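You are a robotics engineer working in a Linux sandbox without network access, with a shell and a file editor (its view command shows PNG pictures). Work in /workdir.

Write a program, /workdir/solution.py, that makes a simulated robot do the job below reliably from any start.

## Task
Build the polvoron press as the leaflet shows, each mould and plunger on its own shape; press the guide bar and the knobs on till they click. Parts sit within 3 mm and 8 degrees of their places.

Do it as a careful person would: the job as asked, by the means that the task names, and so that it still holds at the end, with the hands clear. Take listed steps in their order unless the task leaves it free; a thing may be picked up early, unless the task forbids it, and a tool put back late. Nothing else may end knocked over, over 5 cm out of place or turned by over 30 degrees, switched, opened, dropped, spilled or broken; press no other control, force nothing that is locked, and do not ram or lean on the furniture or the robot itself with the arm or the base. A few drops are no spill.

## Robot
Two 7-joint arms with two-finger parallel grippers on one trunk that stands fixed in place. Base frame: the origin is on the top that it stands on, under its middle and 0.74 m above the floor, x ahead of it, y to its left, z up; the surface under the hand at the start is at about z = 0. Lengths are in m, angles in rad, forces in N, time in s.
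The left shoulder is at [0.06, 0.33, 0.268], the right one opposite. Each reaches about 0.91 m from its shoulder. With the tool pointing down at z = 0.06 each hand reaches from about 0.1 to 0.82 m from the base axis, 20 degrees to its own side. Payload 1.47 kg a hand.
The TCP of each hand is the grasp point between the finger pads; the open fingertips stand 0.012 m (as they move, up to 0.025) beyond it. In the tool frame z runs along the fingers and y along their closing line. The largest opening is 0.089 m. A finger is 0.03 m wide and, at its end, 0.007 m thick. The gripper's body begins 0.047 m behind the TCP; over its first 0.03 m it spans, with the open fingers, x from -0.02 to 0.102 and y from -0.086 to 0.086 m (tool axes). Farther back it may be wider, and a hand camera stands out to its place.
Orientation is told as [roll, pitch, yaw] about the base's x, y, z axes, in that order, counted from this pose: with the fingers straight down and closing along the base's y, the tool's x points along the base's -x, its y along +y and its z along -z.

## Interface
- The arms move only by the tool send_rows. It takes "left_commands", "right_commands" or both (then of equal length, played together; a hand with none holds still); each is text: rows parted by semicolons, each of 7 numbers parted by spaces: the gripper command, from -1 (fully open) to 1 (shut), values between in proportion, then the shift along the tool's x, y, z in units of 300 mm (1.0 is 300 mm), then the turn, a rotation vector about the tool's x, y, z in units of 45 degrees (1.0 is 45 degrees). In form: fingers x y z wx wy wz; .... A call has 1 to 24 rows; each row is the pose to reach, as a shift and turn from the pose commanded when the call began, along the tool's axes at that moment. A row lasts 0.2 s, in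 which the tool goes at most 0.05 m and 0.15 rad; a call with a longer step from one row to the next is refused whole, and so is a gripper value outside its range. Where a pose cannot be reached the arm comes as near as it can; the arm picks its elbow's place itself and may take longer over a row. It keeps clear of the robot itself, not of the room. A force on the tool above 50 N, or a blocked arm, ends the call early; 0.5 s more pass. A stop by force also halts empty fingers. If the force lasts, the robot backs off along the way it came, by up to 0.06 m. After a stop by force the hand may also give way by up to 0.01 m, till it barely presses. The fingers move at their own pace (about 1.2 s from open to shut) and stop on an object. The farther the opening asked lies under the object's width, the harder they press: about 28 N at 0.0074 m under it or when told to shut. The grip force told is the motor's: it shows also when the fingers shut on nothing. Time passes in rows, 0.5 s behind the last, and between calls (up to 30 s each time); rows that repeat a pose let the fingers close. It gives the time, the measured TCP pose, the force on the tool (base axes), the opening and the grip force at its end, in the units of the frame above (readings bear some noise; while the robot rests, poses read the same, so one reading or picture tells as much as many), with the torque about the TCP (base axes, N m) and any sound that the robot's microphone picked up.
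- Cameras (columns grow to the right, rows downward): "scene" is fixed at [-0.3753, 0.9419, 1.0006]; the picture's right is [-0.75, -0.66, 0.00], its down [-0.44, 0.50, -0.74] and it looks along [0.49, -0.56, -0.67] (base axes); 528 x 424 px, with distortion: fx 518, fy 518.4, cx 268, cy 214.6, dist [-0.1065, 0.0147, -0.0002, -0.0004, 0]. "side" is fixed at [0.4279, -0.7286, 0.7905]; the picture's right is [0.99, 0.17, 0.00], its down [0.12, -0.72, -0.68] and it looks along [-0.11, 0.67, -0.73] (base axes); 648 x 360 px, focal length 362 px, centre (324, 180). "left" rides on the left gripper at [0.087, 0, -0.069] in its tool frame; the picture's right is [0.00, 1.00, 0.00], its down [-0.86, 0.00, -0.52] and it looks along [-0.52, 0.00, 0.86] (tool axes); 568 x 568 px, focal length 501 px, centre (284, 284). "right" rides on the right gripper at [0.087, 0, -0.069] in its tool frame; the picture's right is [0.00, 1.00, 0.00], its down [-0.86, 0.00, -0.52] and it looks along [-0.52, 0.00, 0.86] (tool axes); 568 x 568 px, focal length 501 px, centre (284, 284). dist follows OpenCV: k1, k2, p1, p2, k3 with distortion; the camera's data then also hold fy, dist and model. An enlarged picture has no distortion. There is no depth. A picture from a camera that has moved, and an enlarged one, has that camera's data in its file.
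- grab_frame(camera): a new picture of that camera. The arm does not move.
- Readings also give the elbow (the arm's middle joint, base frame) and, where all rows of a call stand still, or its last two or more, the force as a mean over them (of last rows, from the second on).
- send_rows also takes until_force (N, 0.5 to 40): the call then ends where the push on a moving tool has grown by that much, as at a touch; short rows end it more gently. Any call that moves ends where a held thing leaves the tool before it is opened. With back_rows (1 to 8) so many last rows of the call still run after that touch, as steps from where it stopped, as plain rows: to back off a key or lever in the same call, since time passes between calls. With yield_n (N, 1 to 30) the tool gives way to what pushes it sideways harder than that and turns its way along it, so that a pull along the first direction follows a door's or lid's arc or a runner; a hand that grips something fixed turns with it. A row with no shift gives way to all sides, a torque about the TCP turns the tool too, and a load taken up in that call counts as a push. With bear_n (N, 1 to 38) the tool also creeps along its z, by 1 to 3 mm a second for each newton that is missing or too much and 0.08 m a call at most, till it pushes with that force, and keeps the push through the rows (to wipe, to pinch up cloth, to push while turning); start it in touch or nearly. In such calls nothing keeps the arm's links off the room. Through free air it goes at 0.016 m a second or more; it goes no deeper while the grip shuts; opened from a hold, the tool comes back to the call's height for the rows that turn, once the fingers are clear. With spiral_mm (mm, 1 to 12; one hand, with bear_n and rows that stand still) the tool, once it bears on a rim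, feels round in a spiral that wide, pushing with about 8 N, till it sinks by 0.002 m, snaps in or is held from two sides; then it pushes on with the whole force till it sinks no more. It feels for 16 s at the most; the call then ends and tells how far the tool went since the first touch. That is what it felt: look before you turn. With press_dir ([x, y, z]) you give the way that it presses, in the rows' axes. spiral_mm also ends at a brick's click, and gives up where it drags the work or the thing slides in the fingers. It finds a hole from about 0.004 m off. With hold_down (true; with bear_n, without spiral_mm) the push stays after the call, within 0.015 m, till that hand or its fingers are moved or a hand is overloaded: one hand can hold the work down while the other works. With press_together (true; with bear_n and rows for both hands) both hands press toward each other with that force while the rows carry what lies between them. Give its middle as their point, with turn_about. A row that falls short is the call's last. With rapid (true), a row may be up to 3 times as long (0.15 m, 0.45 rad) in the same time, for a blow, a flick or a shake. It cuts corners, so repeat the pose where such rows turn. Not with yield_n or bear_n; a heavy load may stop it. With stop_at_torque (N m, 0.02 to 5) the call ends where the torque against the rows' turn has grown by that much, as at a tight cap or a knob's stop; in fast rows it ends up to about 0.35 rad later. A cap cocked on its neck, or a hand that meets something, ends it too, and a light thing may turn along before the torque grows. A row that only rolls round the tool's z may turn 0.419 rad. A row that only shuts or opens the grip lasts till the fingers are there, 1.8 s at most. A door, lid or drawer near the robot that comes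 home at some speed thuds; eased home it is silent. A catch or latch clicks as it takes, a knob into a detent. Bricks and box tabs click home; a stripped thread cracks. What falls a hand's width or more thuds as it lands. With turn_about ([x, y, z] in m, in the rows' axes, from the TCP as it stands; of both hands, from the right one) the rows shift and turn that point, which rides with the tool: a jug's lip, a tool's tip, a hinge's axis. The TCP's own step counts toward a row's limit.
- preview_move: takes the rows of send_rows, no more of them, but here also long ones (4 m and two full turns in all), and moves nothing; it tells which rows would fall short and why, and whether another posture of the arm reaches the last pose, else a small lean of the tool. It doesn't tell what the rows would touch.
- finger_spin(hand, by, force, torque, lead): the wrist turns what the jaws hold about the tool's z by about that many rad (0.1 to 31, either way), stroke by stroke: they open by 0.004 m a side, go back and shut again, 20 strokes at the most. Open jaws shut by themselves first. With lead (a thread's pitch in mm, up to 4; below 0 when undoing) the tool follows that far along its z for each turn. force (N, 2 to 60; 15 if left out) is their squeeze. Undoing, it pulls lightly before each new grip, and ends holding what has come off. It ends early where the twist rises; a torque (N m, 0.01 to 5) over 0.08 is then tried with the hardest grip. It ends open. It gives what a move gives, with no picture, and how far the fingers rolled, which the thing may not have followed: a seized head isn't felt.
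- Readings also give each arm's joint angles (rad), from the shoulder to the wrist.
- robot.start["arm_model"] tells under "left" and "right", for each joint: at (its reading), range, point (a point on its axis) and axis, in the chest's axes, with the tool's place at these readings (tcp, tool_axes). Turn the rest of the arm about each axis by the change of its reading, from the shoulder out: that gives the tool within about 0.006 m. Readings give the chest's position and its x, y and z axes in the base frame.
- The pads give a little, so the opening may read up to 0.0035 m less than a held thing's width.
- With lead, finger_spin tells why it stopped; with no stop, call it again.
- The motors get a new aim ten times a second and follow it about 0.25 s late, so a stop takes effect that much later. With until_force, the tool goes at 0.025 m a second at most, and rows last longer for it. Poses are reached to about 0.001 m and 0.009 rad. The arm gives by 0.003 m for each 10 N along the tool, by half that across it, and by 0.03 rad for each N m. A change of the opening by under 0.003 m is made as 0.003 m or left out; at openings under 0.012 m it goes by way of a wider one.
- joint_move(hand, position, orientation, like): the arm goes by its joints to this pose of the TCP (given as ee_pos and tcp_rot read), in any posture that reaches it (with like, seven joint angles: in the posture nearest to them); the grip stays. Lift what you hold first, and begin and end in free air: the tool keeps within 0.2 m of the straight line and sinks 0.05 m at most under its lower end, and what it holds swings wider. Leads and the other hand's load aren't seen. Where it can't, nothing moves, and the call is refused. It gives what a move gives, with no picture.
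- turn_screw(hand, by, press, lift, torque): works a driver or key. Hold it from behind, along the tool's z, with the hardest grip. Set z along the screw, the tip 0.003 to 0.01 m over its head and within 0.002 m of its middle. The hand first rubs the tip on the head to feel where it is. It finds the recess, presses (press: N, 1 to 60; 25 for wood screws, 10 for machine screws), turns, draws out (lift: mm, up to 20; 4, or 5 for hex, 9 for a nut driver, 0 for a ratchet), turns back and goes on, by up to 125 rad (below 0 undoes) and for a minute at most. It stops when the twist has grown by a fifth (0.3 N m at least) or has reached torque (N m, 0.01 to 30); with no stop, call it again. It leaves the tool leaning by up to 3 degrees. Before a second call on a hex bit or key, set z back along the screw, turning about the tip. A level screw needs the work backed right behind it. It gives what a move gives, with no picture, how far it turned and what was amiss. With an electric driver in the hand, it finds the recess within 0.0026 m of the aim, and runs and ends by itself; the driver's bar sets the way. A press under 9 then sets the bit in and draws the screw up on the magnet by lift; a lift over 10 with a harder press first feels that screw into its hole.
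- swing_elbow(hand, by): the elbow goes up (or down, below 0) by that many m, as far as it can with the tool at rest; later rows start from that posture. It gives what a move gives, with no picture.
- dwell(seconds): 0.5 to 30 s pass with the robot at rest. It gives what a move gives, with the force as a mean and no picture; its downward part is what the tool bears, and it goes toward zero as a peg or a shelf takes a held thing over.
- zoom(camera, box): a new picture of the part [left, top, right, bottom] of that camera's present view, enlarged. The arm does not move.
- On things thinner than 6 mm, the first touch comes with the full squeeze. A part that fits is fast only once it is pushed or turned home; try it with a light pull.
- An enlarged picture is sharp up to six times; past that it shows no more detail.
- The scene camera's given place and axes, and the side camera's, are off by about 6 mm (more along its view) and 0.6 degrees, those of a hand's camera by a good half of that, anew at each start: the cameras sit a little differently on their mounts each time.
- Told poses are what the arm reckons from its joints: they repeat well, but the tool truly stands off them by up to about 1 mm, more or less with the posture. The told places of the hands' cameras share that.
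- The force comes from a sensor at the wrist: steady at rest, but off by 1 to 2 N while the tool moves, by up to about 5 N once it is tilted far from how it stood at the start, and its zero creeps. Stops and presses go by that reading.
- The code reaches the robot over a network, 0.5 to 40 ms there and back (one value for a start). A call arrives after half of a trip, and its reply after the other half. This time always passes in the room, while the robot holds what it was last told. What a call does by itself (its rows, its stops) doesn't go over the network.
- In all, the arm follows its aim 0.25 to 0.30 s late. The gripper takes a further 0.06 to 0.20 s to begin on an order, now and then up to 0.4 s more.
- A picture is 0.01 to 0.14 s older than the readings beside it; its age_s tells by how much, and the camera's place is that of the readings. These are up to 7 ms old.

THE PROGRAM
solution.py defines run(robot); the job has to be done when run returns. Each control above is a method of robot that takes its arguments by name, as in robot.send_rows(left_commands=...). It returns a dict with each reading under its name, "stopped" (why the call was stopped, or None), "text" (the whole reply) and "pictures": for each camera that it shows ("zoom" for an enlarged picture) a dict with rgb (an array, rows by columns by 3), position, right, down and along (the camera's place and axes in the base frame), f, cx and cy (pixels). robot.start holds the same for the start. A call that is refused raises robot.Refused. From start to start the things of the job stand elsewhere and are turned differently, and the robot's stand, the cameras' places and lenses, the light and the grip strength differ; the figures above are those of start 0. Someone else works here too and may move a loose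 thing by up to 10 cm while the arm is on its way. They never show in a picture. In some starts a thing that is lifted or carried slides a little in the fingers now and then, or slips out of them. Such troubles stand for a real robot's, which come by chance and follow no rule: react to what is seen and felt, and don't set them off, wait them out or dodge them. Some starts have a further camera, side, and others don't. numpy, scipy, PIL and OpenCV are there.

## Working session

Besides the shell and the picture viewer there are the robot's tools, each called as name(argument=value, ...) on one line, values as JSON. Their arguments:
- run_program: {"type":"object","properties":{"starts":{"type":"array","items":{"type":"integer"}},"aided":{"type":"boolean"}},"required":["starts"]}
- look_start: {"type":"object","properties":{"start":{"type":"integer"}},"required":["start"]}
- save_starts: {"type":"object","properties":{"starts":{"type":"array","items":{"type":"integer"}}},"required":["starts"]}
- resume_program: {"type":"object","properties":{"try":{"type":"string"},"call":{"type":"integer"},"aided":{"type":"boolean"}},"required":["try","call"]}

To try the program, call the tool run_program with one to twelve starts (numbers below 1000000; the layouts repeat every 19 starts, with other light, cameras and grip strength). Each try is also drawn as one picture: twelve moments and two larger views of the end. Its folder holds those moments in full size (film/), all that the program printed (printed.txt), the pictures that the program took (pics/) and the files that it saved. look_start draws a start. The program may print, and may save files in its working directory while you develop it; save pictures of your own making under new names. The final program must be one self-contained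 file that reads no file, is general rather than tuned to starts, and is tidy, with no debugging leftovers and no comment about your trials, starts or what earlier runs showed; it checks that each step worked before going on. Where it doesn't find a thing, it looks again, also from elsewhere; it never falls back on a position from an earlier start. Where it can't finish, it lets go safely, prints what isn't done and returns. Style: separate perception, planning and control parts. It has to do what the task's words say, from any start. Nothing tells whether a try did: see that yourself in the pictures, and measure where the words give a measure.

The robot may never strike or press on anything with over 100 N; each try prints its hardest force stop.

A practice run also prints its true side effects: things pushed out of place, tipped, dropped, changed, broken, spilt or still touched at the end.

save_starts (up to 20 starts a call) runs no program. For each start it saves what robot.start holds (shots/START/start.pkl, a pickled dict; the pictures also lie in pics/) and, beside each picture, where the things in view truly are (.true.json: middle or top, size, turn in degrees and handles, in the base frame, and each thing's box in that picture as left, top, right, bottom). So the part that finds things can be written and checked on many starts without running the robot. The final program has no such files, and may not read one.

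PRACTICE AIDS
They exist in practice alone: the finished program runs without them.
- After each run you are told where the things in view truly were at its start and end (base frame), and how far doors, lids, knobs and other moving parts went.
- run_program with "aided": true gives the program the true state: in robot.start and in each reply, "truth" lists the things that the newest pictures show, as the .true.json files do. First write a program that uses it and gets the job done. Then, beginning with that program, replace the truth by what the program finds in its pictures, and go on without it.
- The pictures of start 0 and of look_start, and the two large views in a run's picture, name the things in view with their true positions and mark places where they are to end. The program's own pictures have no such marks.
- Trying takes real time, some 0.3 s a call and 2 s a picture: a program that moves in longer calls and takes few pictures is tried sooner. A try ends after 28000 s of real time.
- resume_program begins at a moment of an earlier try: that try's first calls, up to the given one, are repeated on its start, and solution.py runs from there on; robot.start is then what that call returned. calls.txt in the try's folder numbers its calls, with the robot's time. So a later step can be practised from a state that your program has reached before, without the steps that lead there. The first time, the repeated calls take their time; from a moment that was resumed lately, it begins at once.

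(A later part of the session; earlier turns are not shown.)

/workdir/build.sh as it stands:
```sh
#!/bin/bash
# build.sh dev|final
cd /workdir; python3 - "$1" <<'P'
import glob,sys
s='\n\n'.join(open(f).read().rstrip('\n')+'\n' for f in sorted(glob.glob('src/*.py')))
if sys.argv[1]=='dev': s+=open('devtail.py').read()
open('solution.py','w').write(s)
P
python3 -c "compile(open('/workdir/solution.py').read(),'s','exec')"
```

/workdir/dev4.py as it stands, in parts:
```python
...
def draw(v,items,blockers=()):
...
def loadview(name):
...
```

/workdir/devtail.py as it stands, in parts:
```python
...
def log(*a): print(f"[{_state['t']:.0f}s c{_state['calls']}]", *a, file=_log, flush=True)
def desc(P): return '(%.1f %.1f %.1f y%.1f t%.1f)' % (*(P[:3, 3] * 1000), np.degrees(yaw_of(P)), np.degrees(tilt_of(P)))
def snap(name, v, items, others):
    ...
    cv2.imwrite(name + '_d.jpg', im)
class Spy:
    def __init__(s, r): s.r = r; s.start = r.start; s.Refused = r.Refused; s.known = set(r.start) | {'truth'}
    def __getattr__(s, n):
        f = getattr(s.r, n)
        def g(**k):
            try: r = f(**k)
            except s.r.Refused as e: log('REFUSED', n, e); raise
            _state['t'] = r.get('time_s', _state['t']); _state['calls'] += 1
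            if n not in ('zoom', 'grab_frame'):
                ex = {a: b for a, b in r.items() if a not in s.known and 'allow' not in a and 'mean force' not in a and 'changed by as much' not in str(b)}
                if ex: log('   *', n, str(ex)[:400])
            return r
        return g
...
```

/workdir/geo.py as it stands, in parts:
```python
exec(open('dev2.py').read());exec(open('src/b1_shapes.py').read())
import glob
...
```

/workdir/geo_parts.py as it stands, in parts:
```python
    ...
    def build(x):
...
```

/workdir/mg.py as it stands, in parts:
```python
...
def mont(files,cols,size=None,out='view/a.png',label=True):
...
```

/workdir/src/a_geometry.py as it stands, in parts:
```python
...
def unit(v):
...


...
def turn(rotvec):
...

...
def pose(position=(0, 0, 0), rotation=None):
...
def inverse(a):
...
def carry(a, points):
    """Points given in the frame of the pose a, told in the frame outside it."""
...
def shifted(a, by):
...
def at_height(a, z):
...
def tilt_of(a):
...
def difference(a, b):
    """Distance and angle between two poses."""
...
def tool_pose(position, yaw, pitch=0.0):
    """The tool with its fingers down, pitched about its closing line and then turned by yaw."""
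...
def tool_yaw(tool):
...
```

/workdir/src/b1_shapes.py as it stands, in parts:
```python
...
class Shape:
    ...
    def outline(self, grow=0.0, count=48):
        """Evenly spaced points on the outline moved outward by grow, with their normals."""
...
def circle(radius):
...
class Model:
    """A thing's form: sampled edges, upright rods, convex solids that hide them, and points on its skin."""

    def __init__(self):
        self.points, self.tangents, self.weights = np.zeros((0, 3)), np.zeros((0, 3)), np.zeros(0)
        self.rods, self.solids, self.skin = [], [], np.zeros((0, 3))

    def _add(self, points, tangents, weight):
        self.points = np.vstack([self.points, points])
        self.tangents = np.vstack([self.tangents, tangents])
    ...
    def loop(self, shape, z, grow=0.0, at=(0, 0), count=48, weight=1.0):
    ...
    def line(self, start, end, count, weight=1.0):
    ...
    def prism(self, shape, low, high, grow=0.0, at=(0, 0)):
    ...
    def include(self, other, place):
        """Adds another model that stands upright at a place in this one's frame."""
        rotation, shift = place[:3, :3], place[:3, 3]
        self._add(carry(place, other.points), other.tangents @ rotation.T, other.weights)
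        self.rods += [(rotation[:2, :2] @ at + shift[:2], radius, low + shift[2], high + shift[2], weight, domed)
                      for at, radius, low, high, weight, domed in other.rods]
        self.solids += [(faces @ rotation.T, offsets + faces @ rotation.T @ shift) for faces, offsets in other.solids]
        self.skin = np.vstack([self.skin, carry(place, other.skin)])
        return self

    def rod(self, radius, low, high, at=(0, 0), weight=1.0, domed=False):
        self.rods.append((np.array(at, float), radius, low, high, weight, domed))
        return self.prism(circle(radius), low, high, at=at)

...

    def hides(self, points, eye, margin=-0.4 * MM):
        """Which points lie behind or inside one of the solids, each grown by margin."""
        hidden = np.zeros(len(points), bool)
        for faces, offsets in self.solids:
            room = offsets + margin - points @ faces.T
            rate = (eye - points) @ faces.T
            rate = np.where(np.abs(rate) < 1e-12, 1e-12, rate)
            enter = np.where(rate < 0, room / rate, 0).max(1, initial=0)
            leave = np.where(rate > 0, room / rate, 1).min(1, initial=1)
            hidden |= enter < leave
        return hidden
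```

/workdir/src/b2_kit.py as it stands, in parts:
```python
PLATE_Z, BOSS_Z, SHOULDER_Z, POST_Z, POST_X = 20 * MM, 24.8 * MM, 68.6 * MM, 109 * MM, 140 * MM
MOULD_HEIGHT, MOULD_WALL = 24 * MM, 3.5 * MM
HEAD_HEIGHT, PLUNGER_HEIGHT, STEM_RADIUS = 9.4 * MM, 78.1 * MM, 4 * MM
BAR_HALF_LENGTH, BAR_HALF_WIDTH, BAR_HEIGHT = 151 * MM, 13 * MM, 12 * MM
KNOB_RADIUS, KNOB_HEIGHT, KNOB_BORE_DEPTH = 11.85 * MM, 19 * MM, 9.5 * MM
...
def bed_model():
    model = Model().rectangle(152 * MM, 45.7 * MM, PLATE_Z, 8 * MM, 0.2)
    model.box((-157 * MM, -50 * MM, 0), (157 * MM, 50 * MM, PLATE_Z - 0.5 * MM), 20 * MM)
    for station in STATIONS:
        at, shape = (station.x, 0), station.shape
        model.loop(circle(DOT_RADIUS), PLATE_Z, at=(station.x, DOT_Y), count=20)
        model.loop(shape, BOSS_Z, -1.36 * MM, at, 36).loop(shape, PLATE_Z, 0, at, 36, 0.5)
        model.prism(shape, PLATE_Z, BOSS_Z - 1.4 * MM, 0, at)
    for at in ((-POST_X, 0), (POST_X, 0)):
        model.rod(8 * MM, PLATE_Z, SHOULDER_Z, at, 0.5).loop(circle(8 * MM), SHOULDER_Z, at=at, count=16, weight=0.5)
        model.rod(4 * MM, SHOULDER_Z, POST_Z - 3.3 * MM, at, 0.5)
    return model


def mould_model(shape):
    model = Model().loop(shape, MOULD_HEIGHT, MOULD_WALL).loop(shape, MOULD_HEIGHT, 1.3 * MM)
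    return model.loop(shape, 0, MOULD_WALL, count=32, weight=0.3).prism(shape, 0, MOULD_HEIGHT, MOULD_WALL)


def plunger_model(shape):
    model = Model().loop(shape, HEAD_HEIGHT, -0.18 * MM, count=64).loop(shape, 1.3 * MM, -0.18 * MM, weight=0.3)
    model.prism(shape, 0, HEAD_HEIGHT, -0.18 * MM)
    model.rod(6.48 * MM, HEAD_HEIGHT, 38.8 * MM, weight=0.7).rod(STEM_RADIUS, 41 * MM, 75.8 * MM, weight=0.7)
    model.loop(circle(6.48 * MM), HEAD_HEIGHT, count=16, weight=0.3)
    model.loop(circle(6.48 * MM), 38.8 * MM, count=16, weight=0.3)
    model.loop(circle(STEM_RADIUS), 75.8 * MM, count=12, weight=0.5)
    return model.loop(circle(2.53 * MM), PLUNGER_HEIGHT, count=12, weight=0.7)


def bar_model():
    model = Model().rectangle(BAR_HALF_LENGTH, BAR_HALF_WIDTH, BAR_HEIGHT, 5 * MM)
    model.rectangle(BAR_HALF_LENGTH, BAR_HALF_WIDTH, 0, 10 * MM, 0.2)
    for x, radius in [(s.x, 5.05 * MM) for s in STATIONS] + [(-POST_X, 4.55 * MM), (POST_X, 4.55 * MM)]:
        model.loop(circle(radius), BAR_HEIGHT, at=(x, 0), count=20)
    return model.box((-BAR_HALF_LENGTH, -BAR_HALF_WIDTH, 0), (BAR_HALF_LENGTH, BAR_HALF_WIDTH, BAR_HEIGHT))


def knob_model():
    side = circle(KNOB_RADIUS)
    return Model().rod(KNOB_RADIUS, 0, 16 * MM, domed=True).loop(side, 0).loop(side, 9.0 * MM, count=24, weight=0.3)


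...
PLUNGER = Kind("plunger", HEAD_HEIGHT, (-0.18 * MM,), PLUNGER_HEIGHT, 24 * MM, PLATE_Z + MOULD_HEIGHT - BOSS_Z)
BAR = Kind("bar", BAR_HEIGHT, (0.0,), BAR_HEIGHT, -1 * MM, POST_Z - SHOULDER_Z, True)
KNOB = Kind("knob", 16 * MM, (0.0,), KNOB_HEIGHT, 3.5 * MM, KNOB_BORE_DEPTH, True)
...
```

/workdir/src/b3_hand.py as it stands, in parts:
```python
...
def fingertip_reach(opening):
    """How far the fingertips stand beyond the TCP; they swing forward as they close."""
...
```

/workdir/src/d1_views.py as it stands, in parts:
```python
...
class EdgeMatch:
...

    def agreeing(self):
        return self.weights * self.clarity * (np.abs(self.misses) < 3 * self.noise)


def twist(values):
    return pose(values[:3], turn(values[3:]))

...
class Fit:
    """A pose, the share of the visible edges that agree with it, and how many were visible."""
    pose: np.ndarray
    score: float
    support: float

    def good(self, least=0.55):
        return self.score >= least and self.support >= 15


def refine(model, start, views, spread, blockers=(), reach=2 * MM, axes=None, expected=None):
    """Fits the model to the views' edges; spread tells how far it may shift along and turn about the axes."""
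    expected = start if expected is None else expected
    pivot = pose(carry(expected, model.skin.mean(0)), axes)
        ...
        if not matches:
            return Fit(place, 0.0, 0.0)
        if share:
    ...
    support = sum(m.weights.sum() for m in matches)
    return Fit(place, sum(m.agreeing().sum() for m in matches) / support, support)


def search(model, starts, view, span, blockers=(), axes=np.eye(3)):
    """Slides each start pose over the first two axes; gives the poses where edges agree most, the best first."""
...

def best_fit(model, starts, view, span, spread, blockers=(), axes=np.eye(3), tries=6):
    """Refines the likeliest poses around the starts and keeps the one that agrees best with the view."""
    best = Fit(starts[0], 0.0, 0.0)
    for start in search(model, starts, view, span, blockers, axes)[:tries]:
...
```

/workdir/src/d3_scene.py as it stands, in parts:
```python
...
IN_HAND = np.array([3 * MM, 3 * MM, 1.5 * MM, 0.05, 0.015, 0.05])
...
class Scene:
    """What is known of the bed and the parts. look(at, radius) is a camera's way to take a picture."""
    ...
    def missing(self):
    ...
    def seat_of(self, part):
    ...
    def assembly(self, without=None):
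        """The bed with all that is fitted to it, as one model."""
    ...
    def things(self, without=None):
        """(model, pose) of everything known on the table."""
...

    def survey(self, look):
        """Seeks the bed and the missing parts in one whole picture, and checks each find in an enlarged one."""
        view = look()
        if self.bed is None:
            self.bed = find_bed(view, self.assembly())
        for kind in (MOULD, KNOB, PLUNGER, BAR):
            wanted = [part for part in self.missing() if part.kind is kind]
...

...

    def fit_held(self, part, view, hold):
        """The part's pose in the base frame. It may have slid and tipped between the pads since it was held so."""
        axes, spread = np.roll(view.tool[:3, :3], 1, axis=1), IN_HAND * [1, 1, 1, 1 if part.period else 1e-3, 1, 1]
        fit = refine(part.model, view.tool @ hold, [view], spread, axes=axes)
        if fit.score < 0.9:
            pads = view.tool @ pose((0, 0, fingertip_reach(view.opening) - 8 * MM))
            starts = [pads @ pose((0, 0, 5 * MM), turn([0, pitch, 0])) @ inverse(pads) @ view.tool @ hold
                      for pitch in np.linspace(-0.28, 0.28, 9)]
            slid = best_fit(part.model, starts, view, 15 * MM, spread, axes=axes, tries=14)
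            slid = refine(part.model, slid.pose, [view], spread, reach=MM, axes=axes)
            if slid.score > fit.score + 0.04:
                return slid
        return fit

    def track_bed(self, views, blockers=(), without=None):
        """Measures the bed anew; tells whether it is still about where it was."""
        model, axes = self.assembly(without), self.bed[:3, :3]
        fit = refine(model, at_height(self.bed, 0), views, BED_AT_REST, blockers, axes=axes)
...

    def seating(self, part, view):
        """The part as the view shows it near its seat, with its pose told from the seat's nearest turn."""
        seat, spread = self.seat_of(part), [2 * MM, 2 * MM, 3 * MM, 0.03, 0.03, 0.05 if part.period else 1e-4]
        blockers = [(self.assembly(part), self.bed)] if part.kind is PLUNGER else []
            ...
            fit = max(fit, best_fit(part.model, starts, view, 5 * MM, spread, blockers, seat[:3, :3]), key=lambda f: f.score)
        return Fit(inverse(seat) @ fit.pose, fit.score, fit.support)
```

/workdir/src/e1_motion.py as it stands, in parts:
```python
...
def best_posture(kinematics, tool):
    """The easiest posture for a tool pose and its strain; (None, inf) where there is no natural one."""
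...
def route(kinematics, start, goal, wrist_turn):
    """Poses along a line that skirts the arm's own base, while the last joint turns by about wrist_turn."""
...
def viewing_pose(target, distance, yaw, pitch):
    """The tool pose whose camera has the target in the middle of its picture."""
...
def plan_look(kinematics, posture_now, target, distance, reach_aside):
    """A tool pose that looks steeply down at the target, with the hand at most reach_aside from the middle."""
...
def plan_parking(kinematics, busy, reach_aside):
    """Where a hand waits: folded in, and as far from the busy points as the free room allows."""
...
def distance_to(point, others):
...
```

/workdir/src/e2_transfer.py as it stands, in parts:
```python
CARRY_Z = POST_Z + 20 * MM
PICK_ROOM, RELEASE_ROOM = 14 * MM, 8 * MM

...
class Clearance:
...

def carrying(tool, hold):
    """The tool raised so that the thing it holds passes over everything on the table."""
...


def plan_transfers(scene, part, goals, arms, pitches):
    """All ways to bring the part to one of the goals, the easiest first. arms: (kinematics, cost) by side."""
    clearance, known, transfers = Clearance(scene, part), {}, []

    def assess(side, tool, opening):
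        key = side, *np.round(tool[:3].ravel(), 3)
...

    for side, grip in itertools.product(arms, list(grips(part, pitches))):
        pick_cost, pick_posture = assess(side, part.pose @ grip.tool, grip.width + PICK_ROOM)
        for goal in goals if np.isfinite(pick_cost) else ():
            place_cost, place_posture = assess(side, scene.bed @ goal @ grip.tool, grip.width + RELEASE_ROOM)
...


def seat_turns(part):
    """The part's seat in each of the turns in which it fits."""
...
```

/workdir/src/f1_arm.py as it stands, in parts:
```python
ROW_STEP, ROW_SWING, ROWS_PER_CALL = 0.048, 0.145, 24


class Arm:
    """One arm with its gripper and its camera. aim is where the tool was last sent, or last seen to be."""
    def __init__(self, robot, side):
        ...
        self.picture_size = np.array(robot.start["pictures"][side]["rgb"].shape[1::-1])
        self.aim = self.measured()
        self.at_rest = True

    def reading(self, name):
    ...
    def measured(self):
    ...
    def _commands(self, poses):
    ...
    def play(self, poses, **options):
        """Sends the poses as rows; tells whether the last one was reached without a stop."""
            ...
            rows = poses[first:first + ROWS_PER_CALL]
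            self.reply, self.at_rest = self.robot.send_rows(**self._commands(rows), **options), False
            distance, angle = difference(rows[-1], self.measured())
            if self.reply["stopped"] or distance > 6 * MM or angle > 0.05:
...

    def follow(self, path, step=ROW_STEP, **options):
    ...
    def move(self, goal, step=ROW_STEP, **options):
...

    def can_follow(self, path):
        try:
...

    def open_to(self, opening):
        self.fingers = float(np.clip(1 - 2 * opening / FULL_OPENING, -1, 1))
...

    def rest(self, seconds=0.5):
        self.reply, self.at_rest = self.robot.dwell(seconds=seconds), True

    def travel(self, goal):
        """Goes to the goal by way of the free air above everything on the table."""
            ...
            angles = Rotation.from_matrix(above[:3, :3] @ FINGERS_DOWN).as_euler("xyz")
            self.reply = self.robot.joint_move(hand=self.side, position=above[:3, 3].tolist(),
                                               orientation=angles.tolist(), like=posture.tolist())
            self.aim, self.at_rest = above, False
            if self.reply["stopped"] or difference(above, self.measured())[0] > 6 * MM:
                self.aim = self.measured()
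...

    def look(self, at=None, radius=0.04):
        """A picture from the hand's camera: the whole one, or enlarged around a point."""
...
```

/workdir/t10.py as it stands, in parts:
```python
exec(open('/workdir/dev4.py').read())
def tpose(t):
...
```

```bash
cd /workdir && cat > t13.py <<'E'
from dev4 import *
import mg
sc=Scene(); parts=sc.parts; rng=np.random.default_rng(1); ims=[]
for k,i in ((21,4),(24,4),(36,7),(32,6)):
    v=loadview('runs/009_start25/v%03d_line'%k); p=parts[i]; H=inverse(v.tool)@v.extra[0]; n=0
    ref=sc.fit_held(p,v,H); print(k,'ref',ref.score,ref.support)
    for _ in range(30):
        pads=pose((0,0,0.015)); D=pads@pose((rng.uniform(-10,10)*MM,0,-rng.uniform(0,14)*MM),turn([0,rng.uniform(-.2,.2),0]))@inverse(pads)
        f2=sc.fit_held(p,v,D@H); e=np.linalg.norm(f2.pose[:3,3]-ref.pose[:3,3])
        if e>1.5*MM:
            print('   ',round(f2.score,2),round(f2.support),round(e*1000,1),(inverse(v.tool)@f2.pose-H)[:3,3]*1000)
            if n==0: ims.append(draw(v,[(p.model,f2.pose)]))
            n+=1
if ims: mg.mont(ims,4,380)
E
python3 t13.py
```

```text
21 ref 0.9396918727540414 77.3
    1.0 86 22.0 [-21.888   0.752  -1.549]
    1.0 83 18.0 [-17.323   0.835  -4.92 ]
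    1.0 83 18.1 [-17.402   0.606  -4.859]
    0.95 81 15.4 [-14.471   0.24    5.247]
    1.0 86 22.0 [-21.882   0.774  -1.554]
    1.0 86 21.9 [-21.878   0.771  -1.557]
    0.95 78 9.1 [-9.029  0.237  0.563]
    0.95 81 15.7 [-14.716   0.233   5.458]
    0.98 86 15.2 [ 0.066 -0.161 15.168]
    0.86 68 6.1 [-4.888  1.105  3.524]
    1.0 86 21.9 [-21.868   0.779  -1.564]
    0.88 81 5.2 [ 3.322 -0.563 -3.898]
    0.89 81 5.0 [ 3.205 -0.622 -3.837]
24 ref 0.9241681419900903 77.3
    0.87 82 6.2 [ 4.546 -0.682 -4.205]
    0.87 82 6.2 [ 4.546 -0.682 -4.205]
    0.87 82 6.2 [ 4.546 -0.683 -4.206]
    0.86 82 6.2 [ 4.545 -0.684 -4.204]
    0.82 83 10.9 [ 8.023 -0.136 -7.428]
    0.85 76 11.7 [11.311  1.601  2.576]
    0.84 77 12.2 [-8.96  0.2   8.24]
    0.84 77 12.2 [-8.962  0.204  8.242]
    0.86 82 6.2 [ 4.547 -0.682 -4.206]
    0.9 79 11.0 [4.886 1.55  9.764]
    0.85 77 12.1 [-8.94   0.212  8.222]
    0.84 77 12.2 [-8.966  0.2    8.246]
36 ref 0.9866577271273397 30.199999999999996
    0.77 43 3.5 [ 3.3   -0.328 -1.004]
    0.77 66 16.5 [ 2.74   0.202 16.238]
    0.92 26 12.4 [  6.86   -0.485 -10.303]
    0.91 29 5.9 [ 2.954 -0.261 -5.031]
    0.92 28 8.0 [ 4.347 -0.314 -6.735]
32 ref 0.8093608570088257 42.10000000000001
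    0.67 55 6.2 [ 0.059 -0.393  6.182]
    0.68 55 6.0 [ 0.436 -0.045  5.972]
    0.68 51 3.8 [ 3.448 -0.433 -1.547]
    0.68 39 4.5 [ 3.24   0.399 -3.124]
    0.69 56 6.4 [ 0.224 -0.075  6.365]
    0.69 56 6.1 [ 0.34  -0.068  6.115]
    0.69 56 6.4 [ 0.269 -0.074  6.354]
```

View /workdir/view/a.png

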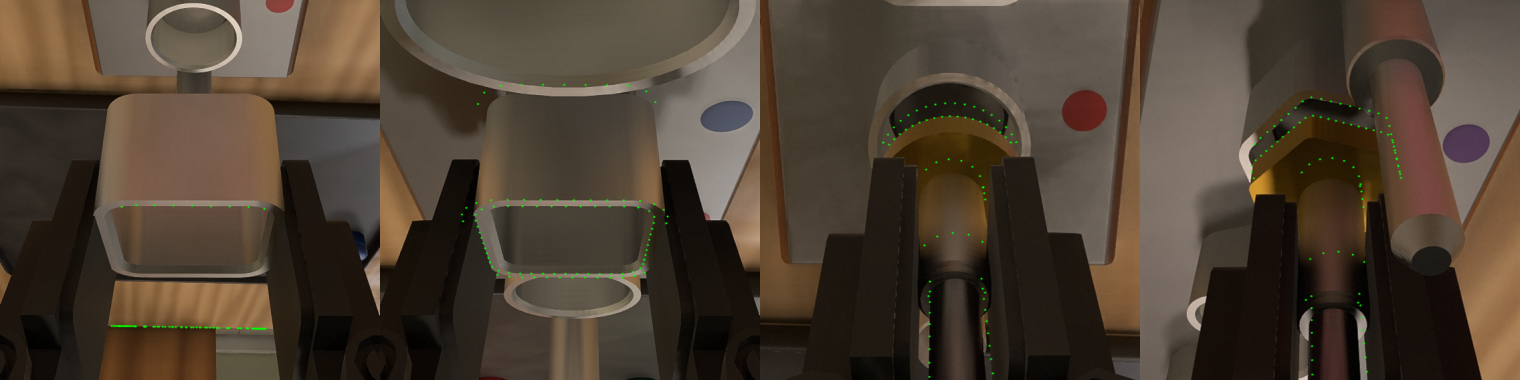

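```bash
cd /workdir && cat > ed.py <<'E'
def sub(f,a,b):
    f='/workdir/src/'+f; s=open(f).read(); assert s.count(a)==1,(f,a,s.count(a)); open(f,'w').write(s.replace(a,b))
def span(f,a,b,new):
    f='/workdir/src/'+f; s=open(f).read(); i=s.index(a); j=s.index(b,i+1) if b else len(s); open(f,'w').write(s[:i]+new+s[j:])
E
python3 - <<'E'
from ed import *
f='b1_shapes.py'
sub(f,'sampled edges, upright rods, convex','sampled edges, upright columns, convex')
sub(f,'self.rods, self.solids, self.skin = [], [], np.zeros((0, 3))','self.columns, self.solids, self.skin = [], [], np.zeros((0, 3))')
span(f,'        self.rods += [','        self.solids += [','''        self.columns += [(carry(place, ring), normals @ rotation.T, *rest) for ring, normals, *rest in other.columns]
''')
span(f,'    def rod(','    def hides','''    def column(self, shape, low, high, grow=0.0, at=(0, 0), weight=1.0, domed=False):
        """A prism whose sides show as edges where the view grazes them; a domed top shows only its far rim."""
        points, normals = shape.outline(grow, 144)
        ring = np.c_[points + at, np.full(144, high)]
        self.columns.append((ring, np.c_[normals, np.zeros(144)], high - low, weight, domed))
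        return self.prism(shape, low, high, grow, at)

    def edges(self, eye):
        """Points, tangents and weights of all edges, with the outlines of the columns as seen from eye."""
        seen = Model()._add(self.points, self.tangents, self.weights)
        for ring, normals, length, weight, domed in self.columns:
            behind = ((eye - ring) * normals).sum(1) < 0
            if domed:
                seen._add(ring[::3][behind[::3]], np.cross(UP, normals[::3][behind[::3]]), weight)
            if np.linalg.norm((eye - ring.mean(0))[:2]) > 1.5 * np.linalg.norm(ring[0] - ring.mean(0)):
                for top in ring[behind != np.roll(behind, 1)]:
                    seen.line(top - UP * length, top, int(length / (3 * MM)) + 2, weight)
        return seen.points, seen.tangents, seen.weights

''')
f='b2_kit.py'
span(f,'    for at in ((-POST_X','def bar_model','''    for at in ((-POST_X, 0), (POST_X, 0)):
        model.column(circle(8 * MM), PLATE_Z, SHOULDER_Z, at=at, weight=0.5)
        model.column(circle(4 * MM), SHOULDER_Z, POST_Z - 3.3 * MM, at=at, weight=0.5)
        model.loop(circle(8 * MM), SHOULDER_Z, at=at, count=16, weight=0.5)
    return model


def mould_model(shape):
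    model = Model().loop(shape, MOULD_HEIGHT, MOULD_WALL).loop(shape, MOULD_HEIGHT, 1.3 * MM)
    return model.loop(shape, 0, MOULD_WALL, count=32, weight=0.4).column(shape, 0, MOULD_HEIGHT, MOULD_WALL, weight=0.7)


def plunger_model(shape):
    model = Model().loop(shape, HEAD_HEIGHT, -0.18 * MM, count=64).loop(shape, 1.3 * MM, -0.18 * MM, weight=0.3)
    model.prism(shape, 0, HEAD_HEIGHT, -0.18 * MM)
    collar, stem = circle(COLLAR_RADIUS), circle(STEM_RADIUS)
    model.column(collar, HEAD_HEIGHT, COLLAR_Z, weight=0.7).column(stem, 41 * MM, 75.8 * MM, weight=0.7)
    model.loop(collar, HEAD_HEIGHT, count=16, weight=0.3).loop(collar, COLLAR_Z, count=16, weight=0.3)
    return model.loop(stem, 75.8 * MM, count=12, weight=0.5).loop(circle(2.53 * MM), PLUNGER_HEIGHT, count=12, weight=0.7)


''')
sub(f,'BAR_HALF_LENGTH, BAR_HALF_WIDTH, BAR_HEIGHT = ','COLLAR_Z, COLLAR_RADIUS = 38.8 * MM, 6.48 * MM\nBAR_HALF_LENGTH, BAR_HALF_WIDTH, BAR_HEIGHT = ')
sub(f,'Model().rod(KNOB_RADIUS, 0, 16 * MM, domed=True)','Model().column(side, 0, 16 * MM, domed=True)')
f='d1_views.py'
sub(f,'''    def agreeing(self):
        return self.weights * self.clarity * (np.abs(self.misses) < 3 * self.noise)
''','''    def agreeing(self):
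        return (self.weights * self.clarity * (np.abs(self.misses) < 3 * self.noise)).sum()

    def closeness(self):
        return (self.weights * np.sqrt(self.clarity) * np.exp(-(self.misses / (1.7 * self.noise)) ** 2)).sum()
''')
sub(f,'''    """A pose, the share of the visible edges that agree with it, and how many were visible."""
    pose: np.ndarray
    score: float
    support: float
''','''    """A pose, the share of the visible edges that agree with it, how many were visible, and a finer rank."""
    pose: np.ndarray
    score: float = 0.0
    support: float = 0.0
    rank: float = 0.0
''')
sub(f,'            return Fit(place, 0.0, 0.0)','            return Fit(place)')
sub(f,'    return Fit(place, sum(m.agreeing().sum() for m in matches) / support, support)','''    agreeing, closeness = np.sum([(m.agreeing(), m.closeness()) for m in matches], 0)
    return Fit(place, agreeing / support, support, closeness / (support + 8))


def best_of(fits):
    return max(fits, key=lambda fit: fit.rank)''')
span(f,'    best = Fit(starts[0], 0.0, 0.0)',None,'''    best = Fit(starts[0])
    for start in search(model, starts, view, span, blockers, axes)[:tries]:
        best = best_of([best, refine(model, start, [view], spread, blockers, axes=axes)])
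        if best.score > 0.93 and not thorough:
            break
    return best
''')
sub(f,'axes=np.eye(3), tries=6):','axes=np.eye(3), tries=6, thorough=False):')
sub('d2_finding.py','sum(m.agreeing().sum() for m in matches)','sum(m.agreeing() for m in matches)')
f='d3_scene.py'
span(f,'    def fit_held','    def track_bed','''    def fit_held(self, part, view, hold):
        """The part's pose in the base frame. It may have slid and tipped between the pads since it was held so."""
        axes, spread = np.roll(view.tool[:3, :3], 1, axis=1), IN_HAND * [1, 1, 1, 1 if part.period else 1e-3, 1, 1]
        blockers = [(self.assembly(part), self.bed)]
        fit = refine(part.model, view.tool @ hold, [view], spread, blockers, axes=axes)
        if fit.score > 0.93 and difference(fit.pose, view.tool @ hold)[0] < 2 * MM:
            return fit
        pads = view.tool @ pose((0, 0, fingertip_reach(view.opening) - 8 * MM))
        starts = [pads @ pose((0, 0, 5 * MM), turn([0, pitch, 0])) @ inverse(pads) @ view.tool @ hold
                  for pitch in np.linspace(-0.24, 0.24, 9)]
        slid = best_fit(part.model, starts, view, 13 * MM, spread, blockers, axes, tries=20, thorough=True)
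        ray = unit(carry(slid.pose, part.model.skin.mean(0)) - view.camera[:3, 3])
        slid = best_of(refine(part.model, shifted(slid.pose, ray * depth), [view], spread, blockers, MM, axes)
                       for depth in np.arange(-12, 13, 3) * MM)
        return slid if slid.rank > fit.rank + 0.03 else fit

''')
E
cat > t13.py <<'E'
from dev4 import *
import mg
sc=Scene(); parts=sc.parts; rng=np.random.default_rng(1); ims=[]
for k,i in ((1,0),(6,1),(12,2),(16,3),(21,4),(22,4),(24,4),(26,5),(30,6),(32,6),(35,7),(36,7),(39,8),(44,9),(49,10),(54,11),(72,15)):
    v=loadview('runs/009_start25/v%03d_line'%k); p=parts[i]; H=inverse(v.tool)@v.extra[0]; n=0; sc.bed=v.extra[1]
    for j,q in enumerate(parts): q.fitted=j<i
    ref=sc.fit_held(p,v,H); H=inverse(v.tool)@ref.pose; out=[]; t=time.time()
    for _ in range(12):
        pads=pose((0,0,0.015)); D=pads@pose((rng.uniform(-10,10)*MM,0,-rng.uniform(0,14)*MM),turn([0,rng.uniform(-.2,.2),0]))@inverse(pads)
        f2=sc.fit_held(p,v,D@H); e=np.linalg.norm(f2.pose[:3,3]-ref.pose[:3,3])
        if e>1.0*MM:
            out.append('%.2f/%.2f/%.1f'%(f2.score,f2.rank,e*1000))
            if n==0: ims.append(draw(v,[(p.model,f2.pose)]))
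            n+=1
    print(k,p.name,'ref %.2f %.2f %.0f'%(ref.score,ref.rank,ref.support),'%.1fs'%((time.time()-t)/12),*out)
if ims: mg.mont(ims,4,380)
E
python3 t13.py
```

```text
1 oval mould ref 0.98 0.73 89 0.4s
6 six-sided mould ref 0.97 0.79 90 0.4s
12 round mould ref 0.96 0.79 94 0.5s
16 triangular mould ref 0.97 0.72 96 0.5s
21 square mould ref 0.95 0.83 90 0.5s 1.00/0.88/21.8 1.00/0.88/21.8
22 square mould ref 0.96 0.79 90 0.4s
24 square mould ref 0.94 0.79 87 0.4s
26 oval plunger ref 0.99 0.82 74 0.5s
30 six-sided plunger ref 0.99 0.76 42 0.4s
32 six-sided plunger ref 0.99 0.73 32 0.4s 0.89/0.61/5.0
35 round plunger ref 1.00 0.74 30 0.4s 0.78/0.62/7.6 0.78/0.63/7.4
36 round plunger ref 0.99 0.74 30 0.4s 0.95/0.62/7.5
39 triangular plunger ref 0.99 0.75 43 0.5s
44 square plunger ref 0.99 0.77 45 0.5s
49 guide bar ref 1.00 0.86 89 0.4s
54 yellow knob ref 1.00 0.70 35 0.3s
72 blue knob ref 0.89 0.65 37 0.4s 0.81/0.59/4.2 0.81/0.59/4.0 0.79/0.57/7.2 0.89/0.63/2.0 0.81/0.60/4.0
```

```bash
cd /workdir && grep "insert" runs/009_start25/log.txt | awk '{printf "%s ", $4}'; echo; python3 - <<'E'
from ed import *
f='f1_arm.py'
sub(f,'''        self.aim = self.measured()
        self.at_rest = True
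''','''        self.aim, self.at_rest, self.clicked = self.measured(), True, False

    def _take(self, reply):
        self.reply, self.at_rest = reply, False
        self.clicked |= any(word in str(reply.get("heard")) for word in ("snap", "click"))
''')
sub(f,'''            self.reply, self.at_rest = self.robot.send_rows(**self._commands(rows), **options), False
''','''            self._take(self.robot.send_rows(**self._commands(rows), **options))
''')
span(f,'    def can_follow','    def open_to','''    def bear_down(self, force, rows=6, **options):
        """Pushes straight down with the force, while easing whatever pushes the tool sideways."""
        eased = shifted(self.aim, self.reading("force") * (1, 1, 0) * SIDE_GIVE)
        self.play([eased] * rows, bear_n=force, press_dir=(-UP @ self.aim[:3, :3]).tolist(), **options)
        self.aim = self.measured()

    def relax(self):
        """Takes back the push that the tool still exerts."""
        self.play([shifted(self.aim, self.reading("force") * (SIDE_GIVE, SIDE_GIVE, AXIAL_GIVE))])
        self.aim = self.measured()

''')
sub(f,'''        self.reply, self.at_rest = self.robot.dwell(seconds=seconds), True
''','''        self._take(self.robot.dwell(seconds=seconds))
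        self.at_rest = True
''')
sub(f,'''            self.reply = self.robot.joint_move(hand=self.side, position=above[:3, 3].tolist(),
                                               orientation=angles.tolist(), like=posture.tolist())
            self.aim, self.at_rest = above, False
''','''            self._take(self.robot.joint_move(hand=self.side, position=above[:3, 3].tolist(),
                                             orientation=angles.tolist(), like=posture.tolist()))
            self.aim = above
''')
sub(f,'ROWS_PER_CALL = 0.048, 0.145, 24\n','ROWS_PER_CALL = 0.048, 0.145, 24\nSIDE_GIVE, AXIAL_GIVE = 0.15 * MM, 0.3 * MM\n')
f='b2_kit.py'
sub(f,'BAR_HEIGHT, -1 * MM, POST_Z','BAR_HEIGHT, -4 * MM, POST_Z')
sub(f,'def bar_model():','''def stem_top_model():
    stem = circle(STEM_RADIUS)
    model = Model().column(stem, 60 * MM, 75.8 * MM).loop(stem, 75.8 * MM, count=16, weight=0.5)
    return model.loop(circle(2.53 * MM), PLUNGER_HEIGHT, count=20)


def bar_model():''')
f='e2_transfer.py'
sub(f,'CARRY_Z = POST_Z + 20 * MM\n','')
span(f,'def carrying','def plan_transfers','''def carrying(part, tool, hold):
    """The tool raised so that the part passes over everything on the table, even if it slides a little."""
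    height = POST_Z + (55 if part.kind is BAR else 25) * MM
    return shifted(tool, UP * max(height - (tool @ hold)[2, 3], 0))


''')
f='d3_scene.py'
sub(f,'''        """Seeks the bed and the missing parts in one whole picture, and checks each find in an enlarged one."""
        view = look()
        if self.bed is None:
            self.bed = find_bed(view, self.assembly())
''','''        """Seeks the missing parts in one whole picture, and checks each find in an enlarged one."""
        view = look()
''')
sub(f,'    def survey(self, look):','''    def seek_bed(self, look):
        self.bed = find_bed(look(), self.assembly())

    def survey(self, look):''')
sub(f,'    def seating(self','''    def stem_offset(self, knob, look, blockers):
        """How far the top of the stem that takes the knob stands off its place."""
        place = self.bed @ at_height(knob.seat, BOSS_Z)
        view = look(carry(place, UP * 72 * MM), 0.02)
        fit = best_fit(stem_top_model(), [place], view, 3 * MM, [1.5 * MM, 1.5 * MM, 0.3 * MM, 1e-4, 1e-4, 1e-4], blockers)
        log('    stem', round(fit.score, 2), (fit.pose - place)[:3, 3] * 1000)  # dev
        return (fit.pose - place)[:3, 3] if fit.good(0.65) else np.zeros(3)

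    def seating(self''')
sub(f,'        return Fit(inverse(seat) @ fit.pose, fit.score, fit.support)','        return fit')
sub(f,'''        seat, spread = self.seat_of(part), [2''','''        spread = [2''')
sub(f,'def seating(self, part, view):','def seating(self, part, seat, view):')
sub(f,"near its seat, with its pose told from the seat's nearest turn.","near the pose seat.")
E
cat > src/g_job.py <<'E'
class Setback(Exception):
    """A step did not work out; the part is looked for and tried again."""


SURVEY_SPOTS = (("right", 0.32, 0.3), ("left", 0.32, 0.3), ("left", 0.32, 0.0), ("right", 0.3, 0.52),
                ("left", 0.3, 0.52), ("left", 0.12, 0.14), ("right", 0.12, 0.14), ("left", 0.15, 0.55),
                ("right", 0.15, 0.55), ("left", 0.45, 0.2), ("right", 0.45, 0.2))
BED_SPOTS = (("right", 0.34, 0.0), ("left", 0.34, 0.1), ("right", 0.34, 0.15), *SURVEY_SPOTS)


class Arms:
    """Both arms. One works at a time, and the other keeps out of its way."""

    def __init__(self, robot, scene):
        self.scene, self.by_side = scene, {side: Arm(robot, side) for side in ("left", "right")}
        self.working = self.by_side["right"]

    def reach_aside(self, arm):
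        """How far to its own side a hand may go: not much beyond where things were seen to stand."""
        outward = np.sign(arm.kinematics.shoulder[1])
        return max([0.38] + [outward * place[1, 3] + 0.15 for _, place in self.scene.things()])

    def nearest(self, point):
        return min(self.by_side, key=lambda side: distance_to(self.by_side[side].kinematics.shoulder, [point]))

    def engage(self, side, busy):
        """Makes this arm the working one, and takes the other out of the way of the busy points."""
        self.working = self.by_side[side]
        other = next(arm for arm in self.by_side.values() if arm is not self.working)
        if distance_to(other.aim[:3, 3], [*busy, self.working.aim[:3, 3]]) < 0.42:
            parking = plan_parking(other.kinematics, busy, self.reach_aside(other))
            if difference(parking, other.aim)[0] > 0.03:
                other.travel(parking)
        return self.working

    def look_at(self, side, target, distance):
        arm = self.engage(side, [target])
        tool = plan_look(arm.kinematics, arm.posture, target, distance, self.reach_aside(arm))
        if tool is None or not arm.travel(tool):
            return False
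        arm.open_to(FULL_OPENING)
        return True

    def withdraw(self):
        for arm in self.by_side.values():
            if arm.aim[2, 3] < 0.25:
                arm.move(at_height(arm.aim, 0.25))


class Scout:
    """Takes the cameras to where they can find things."""

    def __init__(self, arms, scene):
        self.arms, self.scene = arms, scene

    def _tour(self, spots, seek, done):
        for side, x, y in spots:
            if not done() and self.arms.look_at(side, np.array([x, y if side == "left" else -y, 0]), 0.45):
                seek(self.arms.working.look)
        return done()

    def find_bed(self):
        return self._tour(BED_SPOTS, self.scene.seek_bed, lambda: self.scene.bed is not None)

    def find_parts(self):
        return self._tour(SURVEY_SPOTS, self.scene.survey, lambda: not self.scene.missing())

    def find(self, part, around):
        """Looks for a part around a point, then everywhere."""
        if around is not None and self.arms.look_at(self.arms.nearest(around), around * [1, 1, 0], 0.42):
            snap('find', self.arms.working.look(), [], [])  # dev
            self.scene.survey(self.arms.working.look)
        return self._tour(SURVEY_SPOTS, self.scene.survey, lambda: part.pose is not None)

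    def calibrate(self, side):
        """Finds how the hand's camera sits on its mount, by looking at the bed from four sides."""
        scene, views = self.scene, []
        arm = self.arms.engage(side, [carry(scene.bed, [x, 0, 0]) for x in (-0.1, 0.1)])
        middle = carry(scene.bed, UP * PLATE_Z)
        bearing = np.arctan2(*(middle - arm.kinematics.shoulder)[1::-1])
        for yaw, pitch in ((0.8, 0.1), (2.3, 0.45), (3.9, 0.0), (5.5, 0.3)):
            if arm.travel(viewing_pose(middle, 0.32, bearing + yaw, pitch)):
                views += [arm.look(carry(scene.bed, [x, -0.01, PLATE_Z]), 0.06) for x in (-0.085, 0.085)]
        if len(views) < 4:
            return False
        mount, bed, agreement = calibrate(scene.assembly(), at_height(scene.bed, 0), views)
        log('calibrated', side, len(views), round(agreement, 2), desc(bed), desc(inverse(CAMERA_MOUNT) @ mount))  # dev
        if agreement > 0.6:
            arm.mount, scene.bed = mount, bed
        return agreement > 0.6


@dataclass
class Load:
    """A part in the fingers: its pose in the tool's frame, and where it was taken from."""
    part: Part
    width: float
    hold: np.ndarray
    origin: np.ndarray

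    def tool_for(self, place):
        return place @ inverse(self.hold)


PITCHES = (0, -0.2, 0.2, -0.35, 0.35, -0.5, -0.65)


class Fitter:
    """Takes one part to its seat. Each step checks its result and raises Setback if it failed."""

    def __init__(self, arms, scene):
        self.arms, self.scene, self.failures = arms, scene, []

    @property
    def arm(self):
        return self.arms.working

    def fit(self, part):
        transfer = self.approach(part)
        load = self.pick(part, transfer)
        try:
            self.carry_to(load, self.scene.bed @ transfer.goal)
            seat = self.insert(load, transfer.goal)
        except Setback:
            self.put_back(load)
            raise
        if part.kind.clicks:
            self.press()
        self.release(load)
        if part.kind.clicks and not self.arm.clicked:
            self.press_from_above(part, seat)
        self.verify(part, seat)

    def choose(self, part):
        arms = {side: (arm.kinematics, 0.0 if arm is self.arm else 1.0) for side, arm in self.arms.by_side.items()}
        failed = [tool for p, tool in self.failures if p is part]
        for pitches in (PITCHES[:1], PITCHES):
            transfers = plan_transfers(self.scene, part, seat_turns(part), arms, pitches, failed)
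            if transfers and transfers[0].cost < 2.5:
                break
        if not transfers:
            raise Setback("there is no way to take it")
        return transfers[0]

    def confirm(self, part):
        if not self.scene.confirm(part, self.arm.look):
            snap('gone', self.arm.look(), [], [])  # dev
            raise Setback("it is not where it was")
        log('  confirm', desc(part.pose))  # dev

    def approach(self, part):
        """Brings an open hand above the part, and gives the transfer that is to be made."""
        for _ in range(3):
            transfer, planned = self.choose(part), part.pose
            pick, place = part.pose @ transfer.grip.tool, self.scene.bed @ transfer.goal @ transfer.grip.tool
            log('plan', part.name, transfer.side, round(transfer.cost, 2), desc(part.pose), np.degrees(tool_yaw(pick)).round(), np.degrees(tool_yaw(place)).round(), 'pitch', round(np.pi - tilt_of(pick), 2))  # dev
            arm = self.arms.engage(transfer.side, [pick[:3, 3], place[:3, 3]])
            if not arm.travel(at_height(pick, TRAVEL_Z)):
                self.failures.append((part, pick))
                continue
            arm.open_to(transfer.grip.width + PICK_ROOM)
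            self.confirm(part)
            distance, angle = difference(planned, part.pose)
            if distance < 6 * MM and angle < 0.15:
                return transfer
        raise Setback("the hand did not get to it")

    def pick(self, part, transfer):
        arm, grip = self.arm, transfer.grip
        above = UP * (part.kind.height - part.kind.fingertip_z + 12 * MM)
        arm.move(shifted(part.pose @ grip.tool, above + UP * 10 * MM))
        self.confirm(part)
        tool = part.pose @ grip.tool
        self.failures.append((part, tool))
        arm.move(shifted(tool, above))
        arm.move(tool, 5 * MM, until_force=5)
        short = arm.aim[:3, 3] - tool[:3, 3]
        log('  down', short * 1000)  # dev
        if np.linalg.norm(short) > 5 * MM:
            arm.move(shifted(arm.aim, above))
            raise Setback("something is in the way of the fingers")
        arm.open_to(0)
        log('  grip', arm.opening, round(grip.width, 4), arm.reading('grasp_force'))  # dev
        if abs(arm.opening - grip.width) > 4 * MM:
            arm.open_to(grip.width + PICK_ROOM)
            arm.move(shifted(arm.aim, above))
            raise Setback("the fingers did not get it")
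        return Load(part, grip.width, inverse(arm.aim) @ part.pose, part.pose)

    def check_hold(self, load):
        if self.arm.reply["stopped"]:
            self.arm.rest(1.0)
        if self.arm.opening < 5 * MM:
            load.part.pose = self.arm.aim @ load.hold
            raise Setback("it slipped out of the fingers")

    def carry_to(self, load, place):
        arm = self.arm
        arm.move(carrying(load.part, arm.aim, load.hold))
        self.check_hold(load)
        above = carrying(load.part, load.tool_for(place), load.hold)
        posture, _ = best_posture(arm.kinematics, above)
        wrist_turn = 0.0 if posture is None else posture[6] - arm.posture[6]
        arrived = arm.follow(route(arm.kinematics, arm.aim, above, wrist_turn))
        self.check_hold(load)
        if not arrived:
            log('  carry by joints', arm.posture, posture)  # dev
            arrived = arm.travel(shifted(above, UP * 0.05))
            self.check_hold(load)
        if not arrived:
            raise Setback("the hand did not get to its place")

    def measure_hold(self, load):
        """Sees how the part sits in the fingers; gives the picture."""
        part, arm = load.part, self.arm
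        self.check_hold(load)
        view = arm.look(carry(arm.aim @ load.hold, UP * part.kind.outline_z / 2), 0.065 if part.kind is BAR else 0.04)
        fit = self.scene.fit_held(part, view, load.hold)
        log('    held', round(fit.score, 2), round(fit.support), desc(inverse(view.tool @ load.hold) @ fit.pose))  # dev
        snap('line', view, [(part.model, fit.pose)], [(self.scene.assembly(), self.scene.bed)])  # dev
        if fit.good():
            load.hold = inverse(view.tool) @ fit.pose
        return view

    def measure_seat(self, load, goal, close):
        """Sees where the part has to go."""
        scene, arm = self.scene, self.arm
        blockers = [(load.part.model, arm.aim @ load.hold)]
        wide = arm.look()
        fit = scene.track_bed([wide, close], blockers)
        log('    bed', round(fit.score, 2), desc(fit.pose))  # dev
        if not fit.good(0.45):
            snap('nobed', wide, [], [(scene.assembly(), scene.bed)])  # dev
            scene.bed = None
            raise Setback("the bed is not where it was")
        return shifted(scene.bed @ goal, scene.stem_offset(load.part, arm.look, blockers) if load.part.kind is KNOB else 0)

    def line_up(self, load, goal):
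        """Brings the part just above its seat, as the camera sees both; gives the seat."""
        arm, entry = self.arm, load.part.kind.entry
        seat = self.measure_seat(load, goal, self.measure_hold(load))
        for _ in range(3):
            near = load.tool_for(shifted(seat, UP * (entry + 5 * MM)))
            safe = min(near[2, 3] + (0.05 if load.part.kind is BAR else 0.02), max(arm.aim[2, 3], near[2, 3] + 0.01))
            if not (arm.move(at_height(near, max(safe, arm.aim[2, 3]))) and arm.move(at_height(near, safe))
                    and arm.move(near, 5 * MM, until_force=6)):
                self.check_hold(load)
                arm.move(shifted(arm.aim, UP * 8 * MM))
            close = self.measure_hold(load)
            if load.part.kind is not KNOB:
                seat = self.measure_seat(load, goal, close)
            distance, angle = difference(shifted(seat, UP * (entry + 5 * MM)), arm.aim @ load.hold)
            log('  line', desc(inverse(seat) @ arm.aim @ load.hold))  # dev
            if distance < 2.5 * MM and angle < 0.035:
                break
        return seat

    def insert(self, load, goal):
        arm, kind = self.arm, load.part.kind
        arm.clicked = False
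        for _ in range(3):
            seat = self.line_up(load, goal)
            tool = load.tool_for(seat)
            depth = tool[2, 3] + (3.0 if kind.clicks else 1.8) * MM
            arm.move(at_height(tool, max(arm.aim[2, 3], tool[2, 3] + kind.entry + 3 * MM)))
            arm.move(shifted(tool, -UP * 2 * MM), 4 * MM, until_force=8)
            self.check_hold(load)
            log('  insert', round((arm.measured()[2, 3] - tool[2, 3]) * 1000, 1), arm.reading('force'))  # dev
            if depth < arm.measured()[2, 3] < tool[2, 3] + kind.entry + 2 * MM:
                arm.bear_down(10, spiral_mm=3)
                arm.relax()
                self.check_hold(load)
                log('  spiral', round((arm.measured()[2, 3] - tool[2, 3]) * 1000, 1), arm.reading('force'))  # dev
            if arm.measured()[2, 3] <= depth:
                return seat
            arm.move(at_height(arm.aim, max(arm.aim[2, 3], tool[2, 3] + kind.entry) + 0.03), 0.012)
        raise Setback("it does not go onto its seat")

    def press(self):
        """Presses ever harder till the click comes, or till the fingers slide."""
        arm = self.arm
        floor = arm.measured()[2, 3] - 5 * MM
        for force in (14, 22, 30, 38):
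            if not arm.clicked and arm.measured()[2, 3] > floor:
                arm.bear_down(force)
                log('  press', force, round((arm.measured()[2, 3] - floor) * 1000 - 5, 1), arm.reading('force'), arm.clicked)  # dev
        arm.relax()

    def press_from_above(self, part, seat):
        """Presses on the part's top with the shut fingertips."""
        arm = self.arm
        arm.open_to(0)
        for x in (26 * MM, -26 * MM) if part.kind is BAR else (0, 0):
            top = tool_pose(carry(seat, [x, 0, part.kind.height]), tool_yaw(arm.aim)) @ pose(-UP * fingertip_reach(0))
            if not arm.clicked and arm.move(at_height(top, arm.aim[2, 3])):
                arm.move(shifted(top, -UP * 4 * MM), 4 * MM, until_force=6)
                self.press()
                arm.move(shifted(top, UP * 0.04))
        arm.open_to(FULL_OPENING / 2)

    def release(self, load):
        arm, kind = self.arm, load.part.kind
        arm.open_to(load.width + RELEASE_ROOM)
        arm.move(shifted(arm.aim, UP * (kind.height - kind.fingertip_z + 25 * MM)))

    def put_back(self, load):
        """Sets the part down where it came from, if the fingers still hold it."""
        arm = self.arm
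        if arm.opening < 5 * MM:
            return
        try:
            self.carry_to(load, load.origin)
        except Setback:
            if arm.opening < 5 * MM:
                return
        self.measure_hold(load)
        tool = at_height(load.tool_for(load.origin), arm.aim[2, 3])
        arm.move(tool)
        arm.move(load.tool_for(shifted(load.origin, -UP * 0.015)), 5 * MM, until_force=5)
        load.part.pose = arm.aim @ load.hold
        self.release(load)

    def verify(self, part, seat):
        view = self.arm.look(carry(seat, UP * part.kind.height / 2), 0.06)
        fit = self.scene.seating(part, seat, view)
        log('  seated', round(fit.score, 2), round(fit.support), desc(inverse(seat) @ fit.pose), self.arm.clicked)  # dev
        snap('seated', view, [(part.model, fit.pose)], [])  # dev
        part.fitted = True


def run(robot):
    scene = Scene()
    arms = Arms(robot, scene)
    scout, fitter = Scout(arms, scene), Fitter(arms, scene)
    scout.find_bed()
    for side in ("right", "left"):
        scout.calibrate(side)
    scout.find_parts()
    log('survey', [(p.name, desc(p.pose) if p.pose is not None else None) for p in scene.parts])  # dev
    for part in scene.parts:
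        for attempt in range(4):
            around = None if part.pose is None else part.pose[:3, 3]
            try:
                if scene.bed is None and not scout.find_bed():
                    break
                if part.pose is None:
                    raise Setback("it was not found")
                fitter.fit(part)
                break
            except Setback as setback:
                log('SETBACK', part.name, setback)  # dev
                around = around if part.pose is None else part.pose[:3, 3]
                part.pose = None
                if not scout.find(part, around):
                    break
        if not part.fitted:
            print("Not done:", part.name)
            break
    arms.withdraw()
E
python3 - <<'E'
from ed import *
f='e2_transfer.py'
sub(f,'def plan_transfers(scene, part, goals, arms, pitches):','def plan_transfers(scene, part, goals, arms, pitches, failed):')
sub(f,'''the easiest first. arms: (kinematics, cost) by side."""''','''the easiest first.

    arms holds (kinematics, cost) by side; failed lists the tool poses of earlier tries, which are shunned.
    """''')
sub(f,'''        pick_cost, pick_posture = assess(side, part.pose @ grip.tool, grip.width + PICK_ROOM)
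''','''        pick = part.pose @ grip.tool
        pick_cost, pick_posture = assess(side, pick, grip.width + PICK_ROOM)
        pick_cost += sum(3 * (pick[:3, 1] @ tool[:3, 1]) ** 2 + 2 * max(pick[:3, 1] @ tool[:3, 1], 0)
                         for tool in failed if difference(pick, tool)[0] < 0.02)
''')
s=open('/workdir/devtail.py').read()
s=s.replace("            if n not in ('zoom', 'grab_frame'):","""            for t in r.get('truth') or []:
                m = np.array(t.get('middle', t.get('top'))); old = _seen.get(t['name'], m); _seen[t['name']] = m
                if np.linalg.norm(m - old) > 0.003 and min(np.linalg.norm(m - r.get(h + '_ee_pos', _hands.get(h, [9, 9, 9]))) for h in ('left', 'right')) > 0.06: log('   MOVED', t['name'], old * 1000, m * 1000, t.get('size'))
            _hands.update({h: r[h + '_ee_pos'] for h in ('left', 'right') if h + '_ee_pos' in r})
            if r.get('stopped'): log('   stop', n, str(r['stopped'])[:110])
            if n not in ('zoom', 'grab_frame'):""").replace("class Spy:","_seen = {}; _hands = {}\nclass Spy:")
open('/workdir/devtail.py','w').write(s)
s=open('/workdir/build.sh').read()
s=s.replace("if sys.argv[1]=='dev': s+=open('devtail.py').read()","if sys.argv[1]=='dev': s+=open('devtail.py').read()\nelse: s=''.join(l for l in s.splitlines(True) if not l.rstrip().endswith('# dev'))")
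open('/workdir/build.sh','w').write(s)
s=open('/workdir/dev4.py').read()
s+="\ndef log(*a): pass\ndef snap(*a): pass\n"
open('/workdir/dev4.py','w').write(s)
E
./build.sh dev; python3 -m pyflakes solution.py 2>&1 | head; python3 -c "
from dev4 import *
import json,glob
print(json.load(open(glob.glob('shots/0/**/*scene*.true.json',recursive=True)[0]))[:1] if isinstance(json.load(open(glob.glob('shots/0/**/*scene*.true.json',recursive=True)[0])),list) else 'dict')"
```

```text
0.6 2.1 2.1 2.0 2.0 0.1 12.5 0.1 -0.1 -0.7 -0.8 -0.2 -0.3 -0.0 3.6 3.1 1.3 1.6 3.6 
python3.13: No module named pyflakes
dict
```

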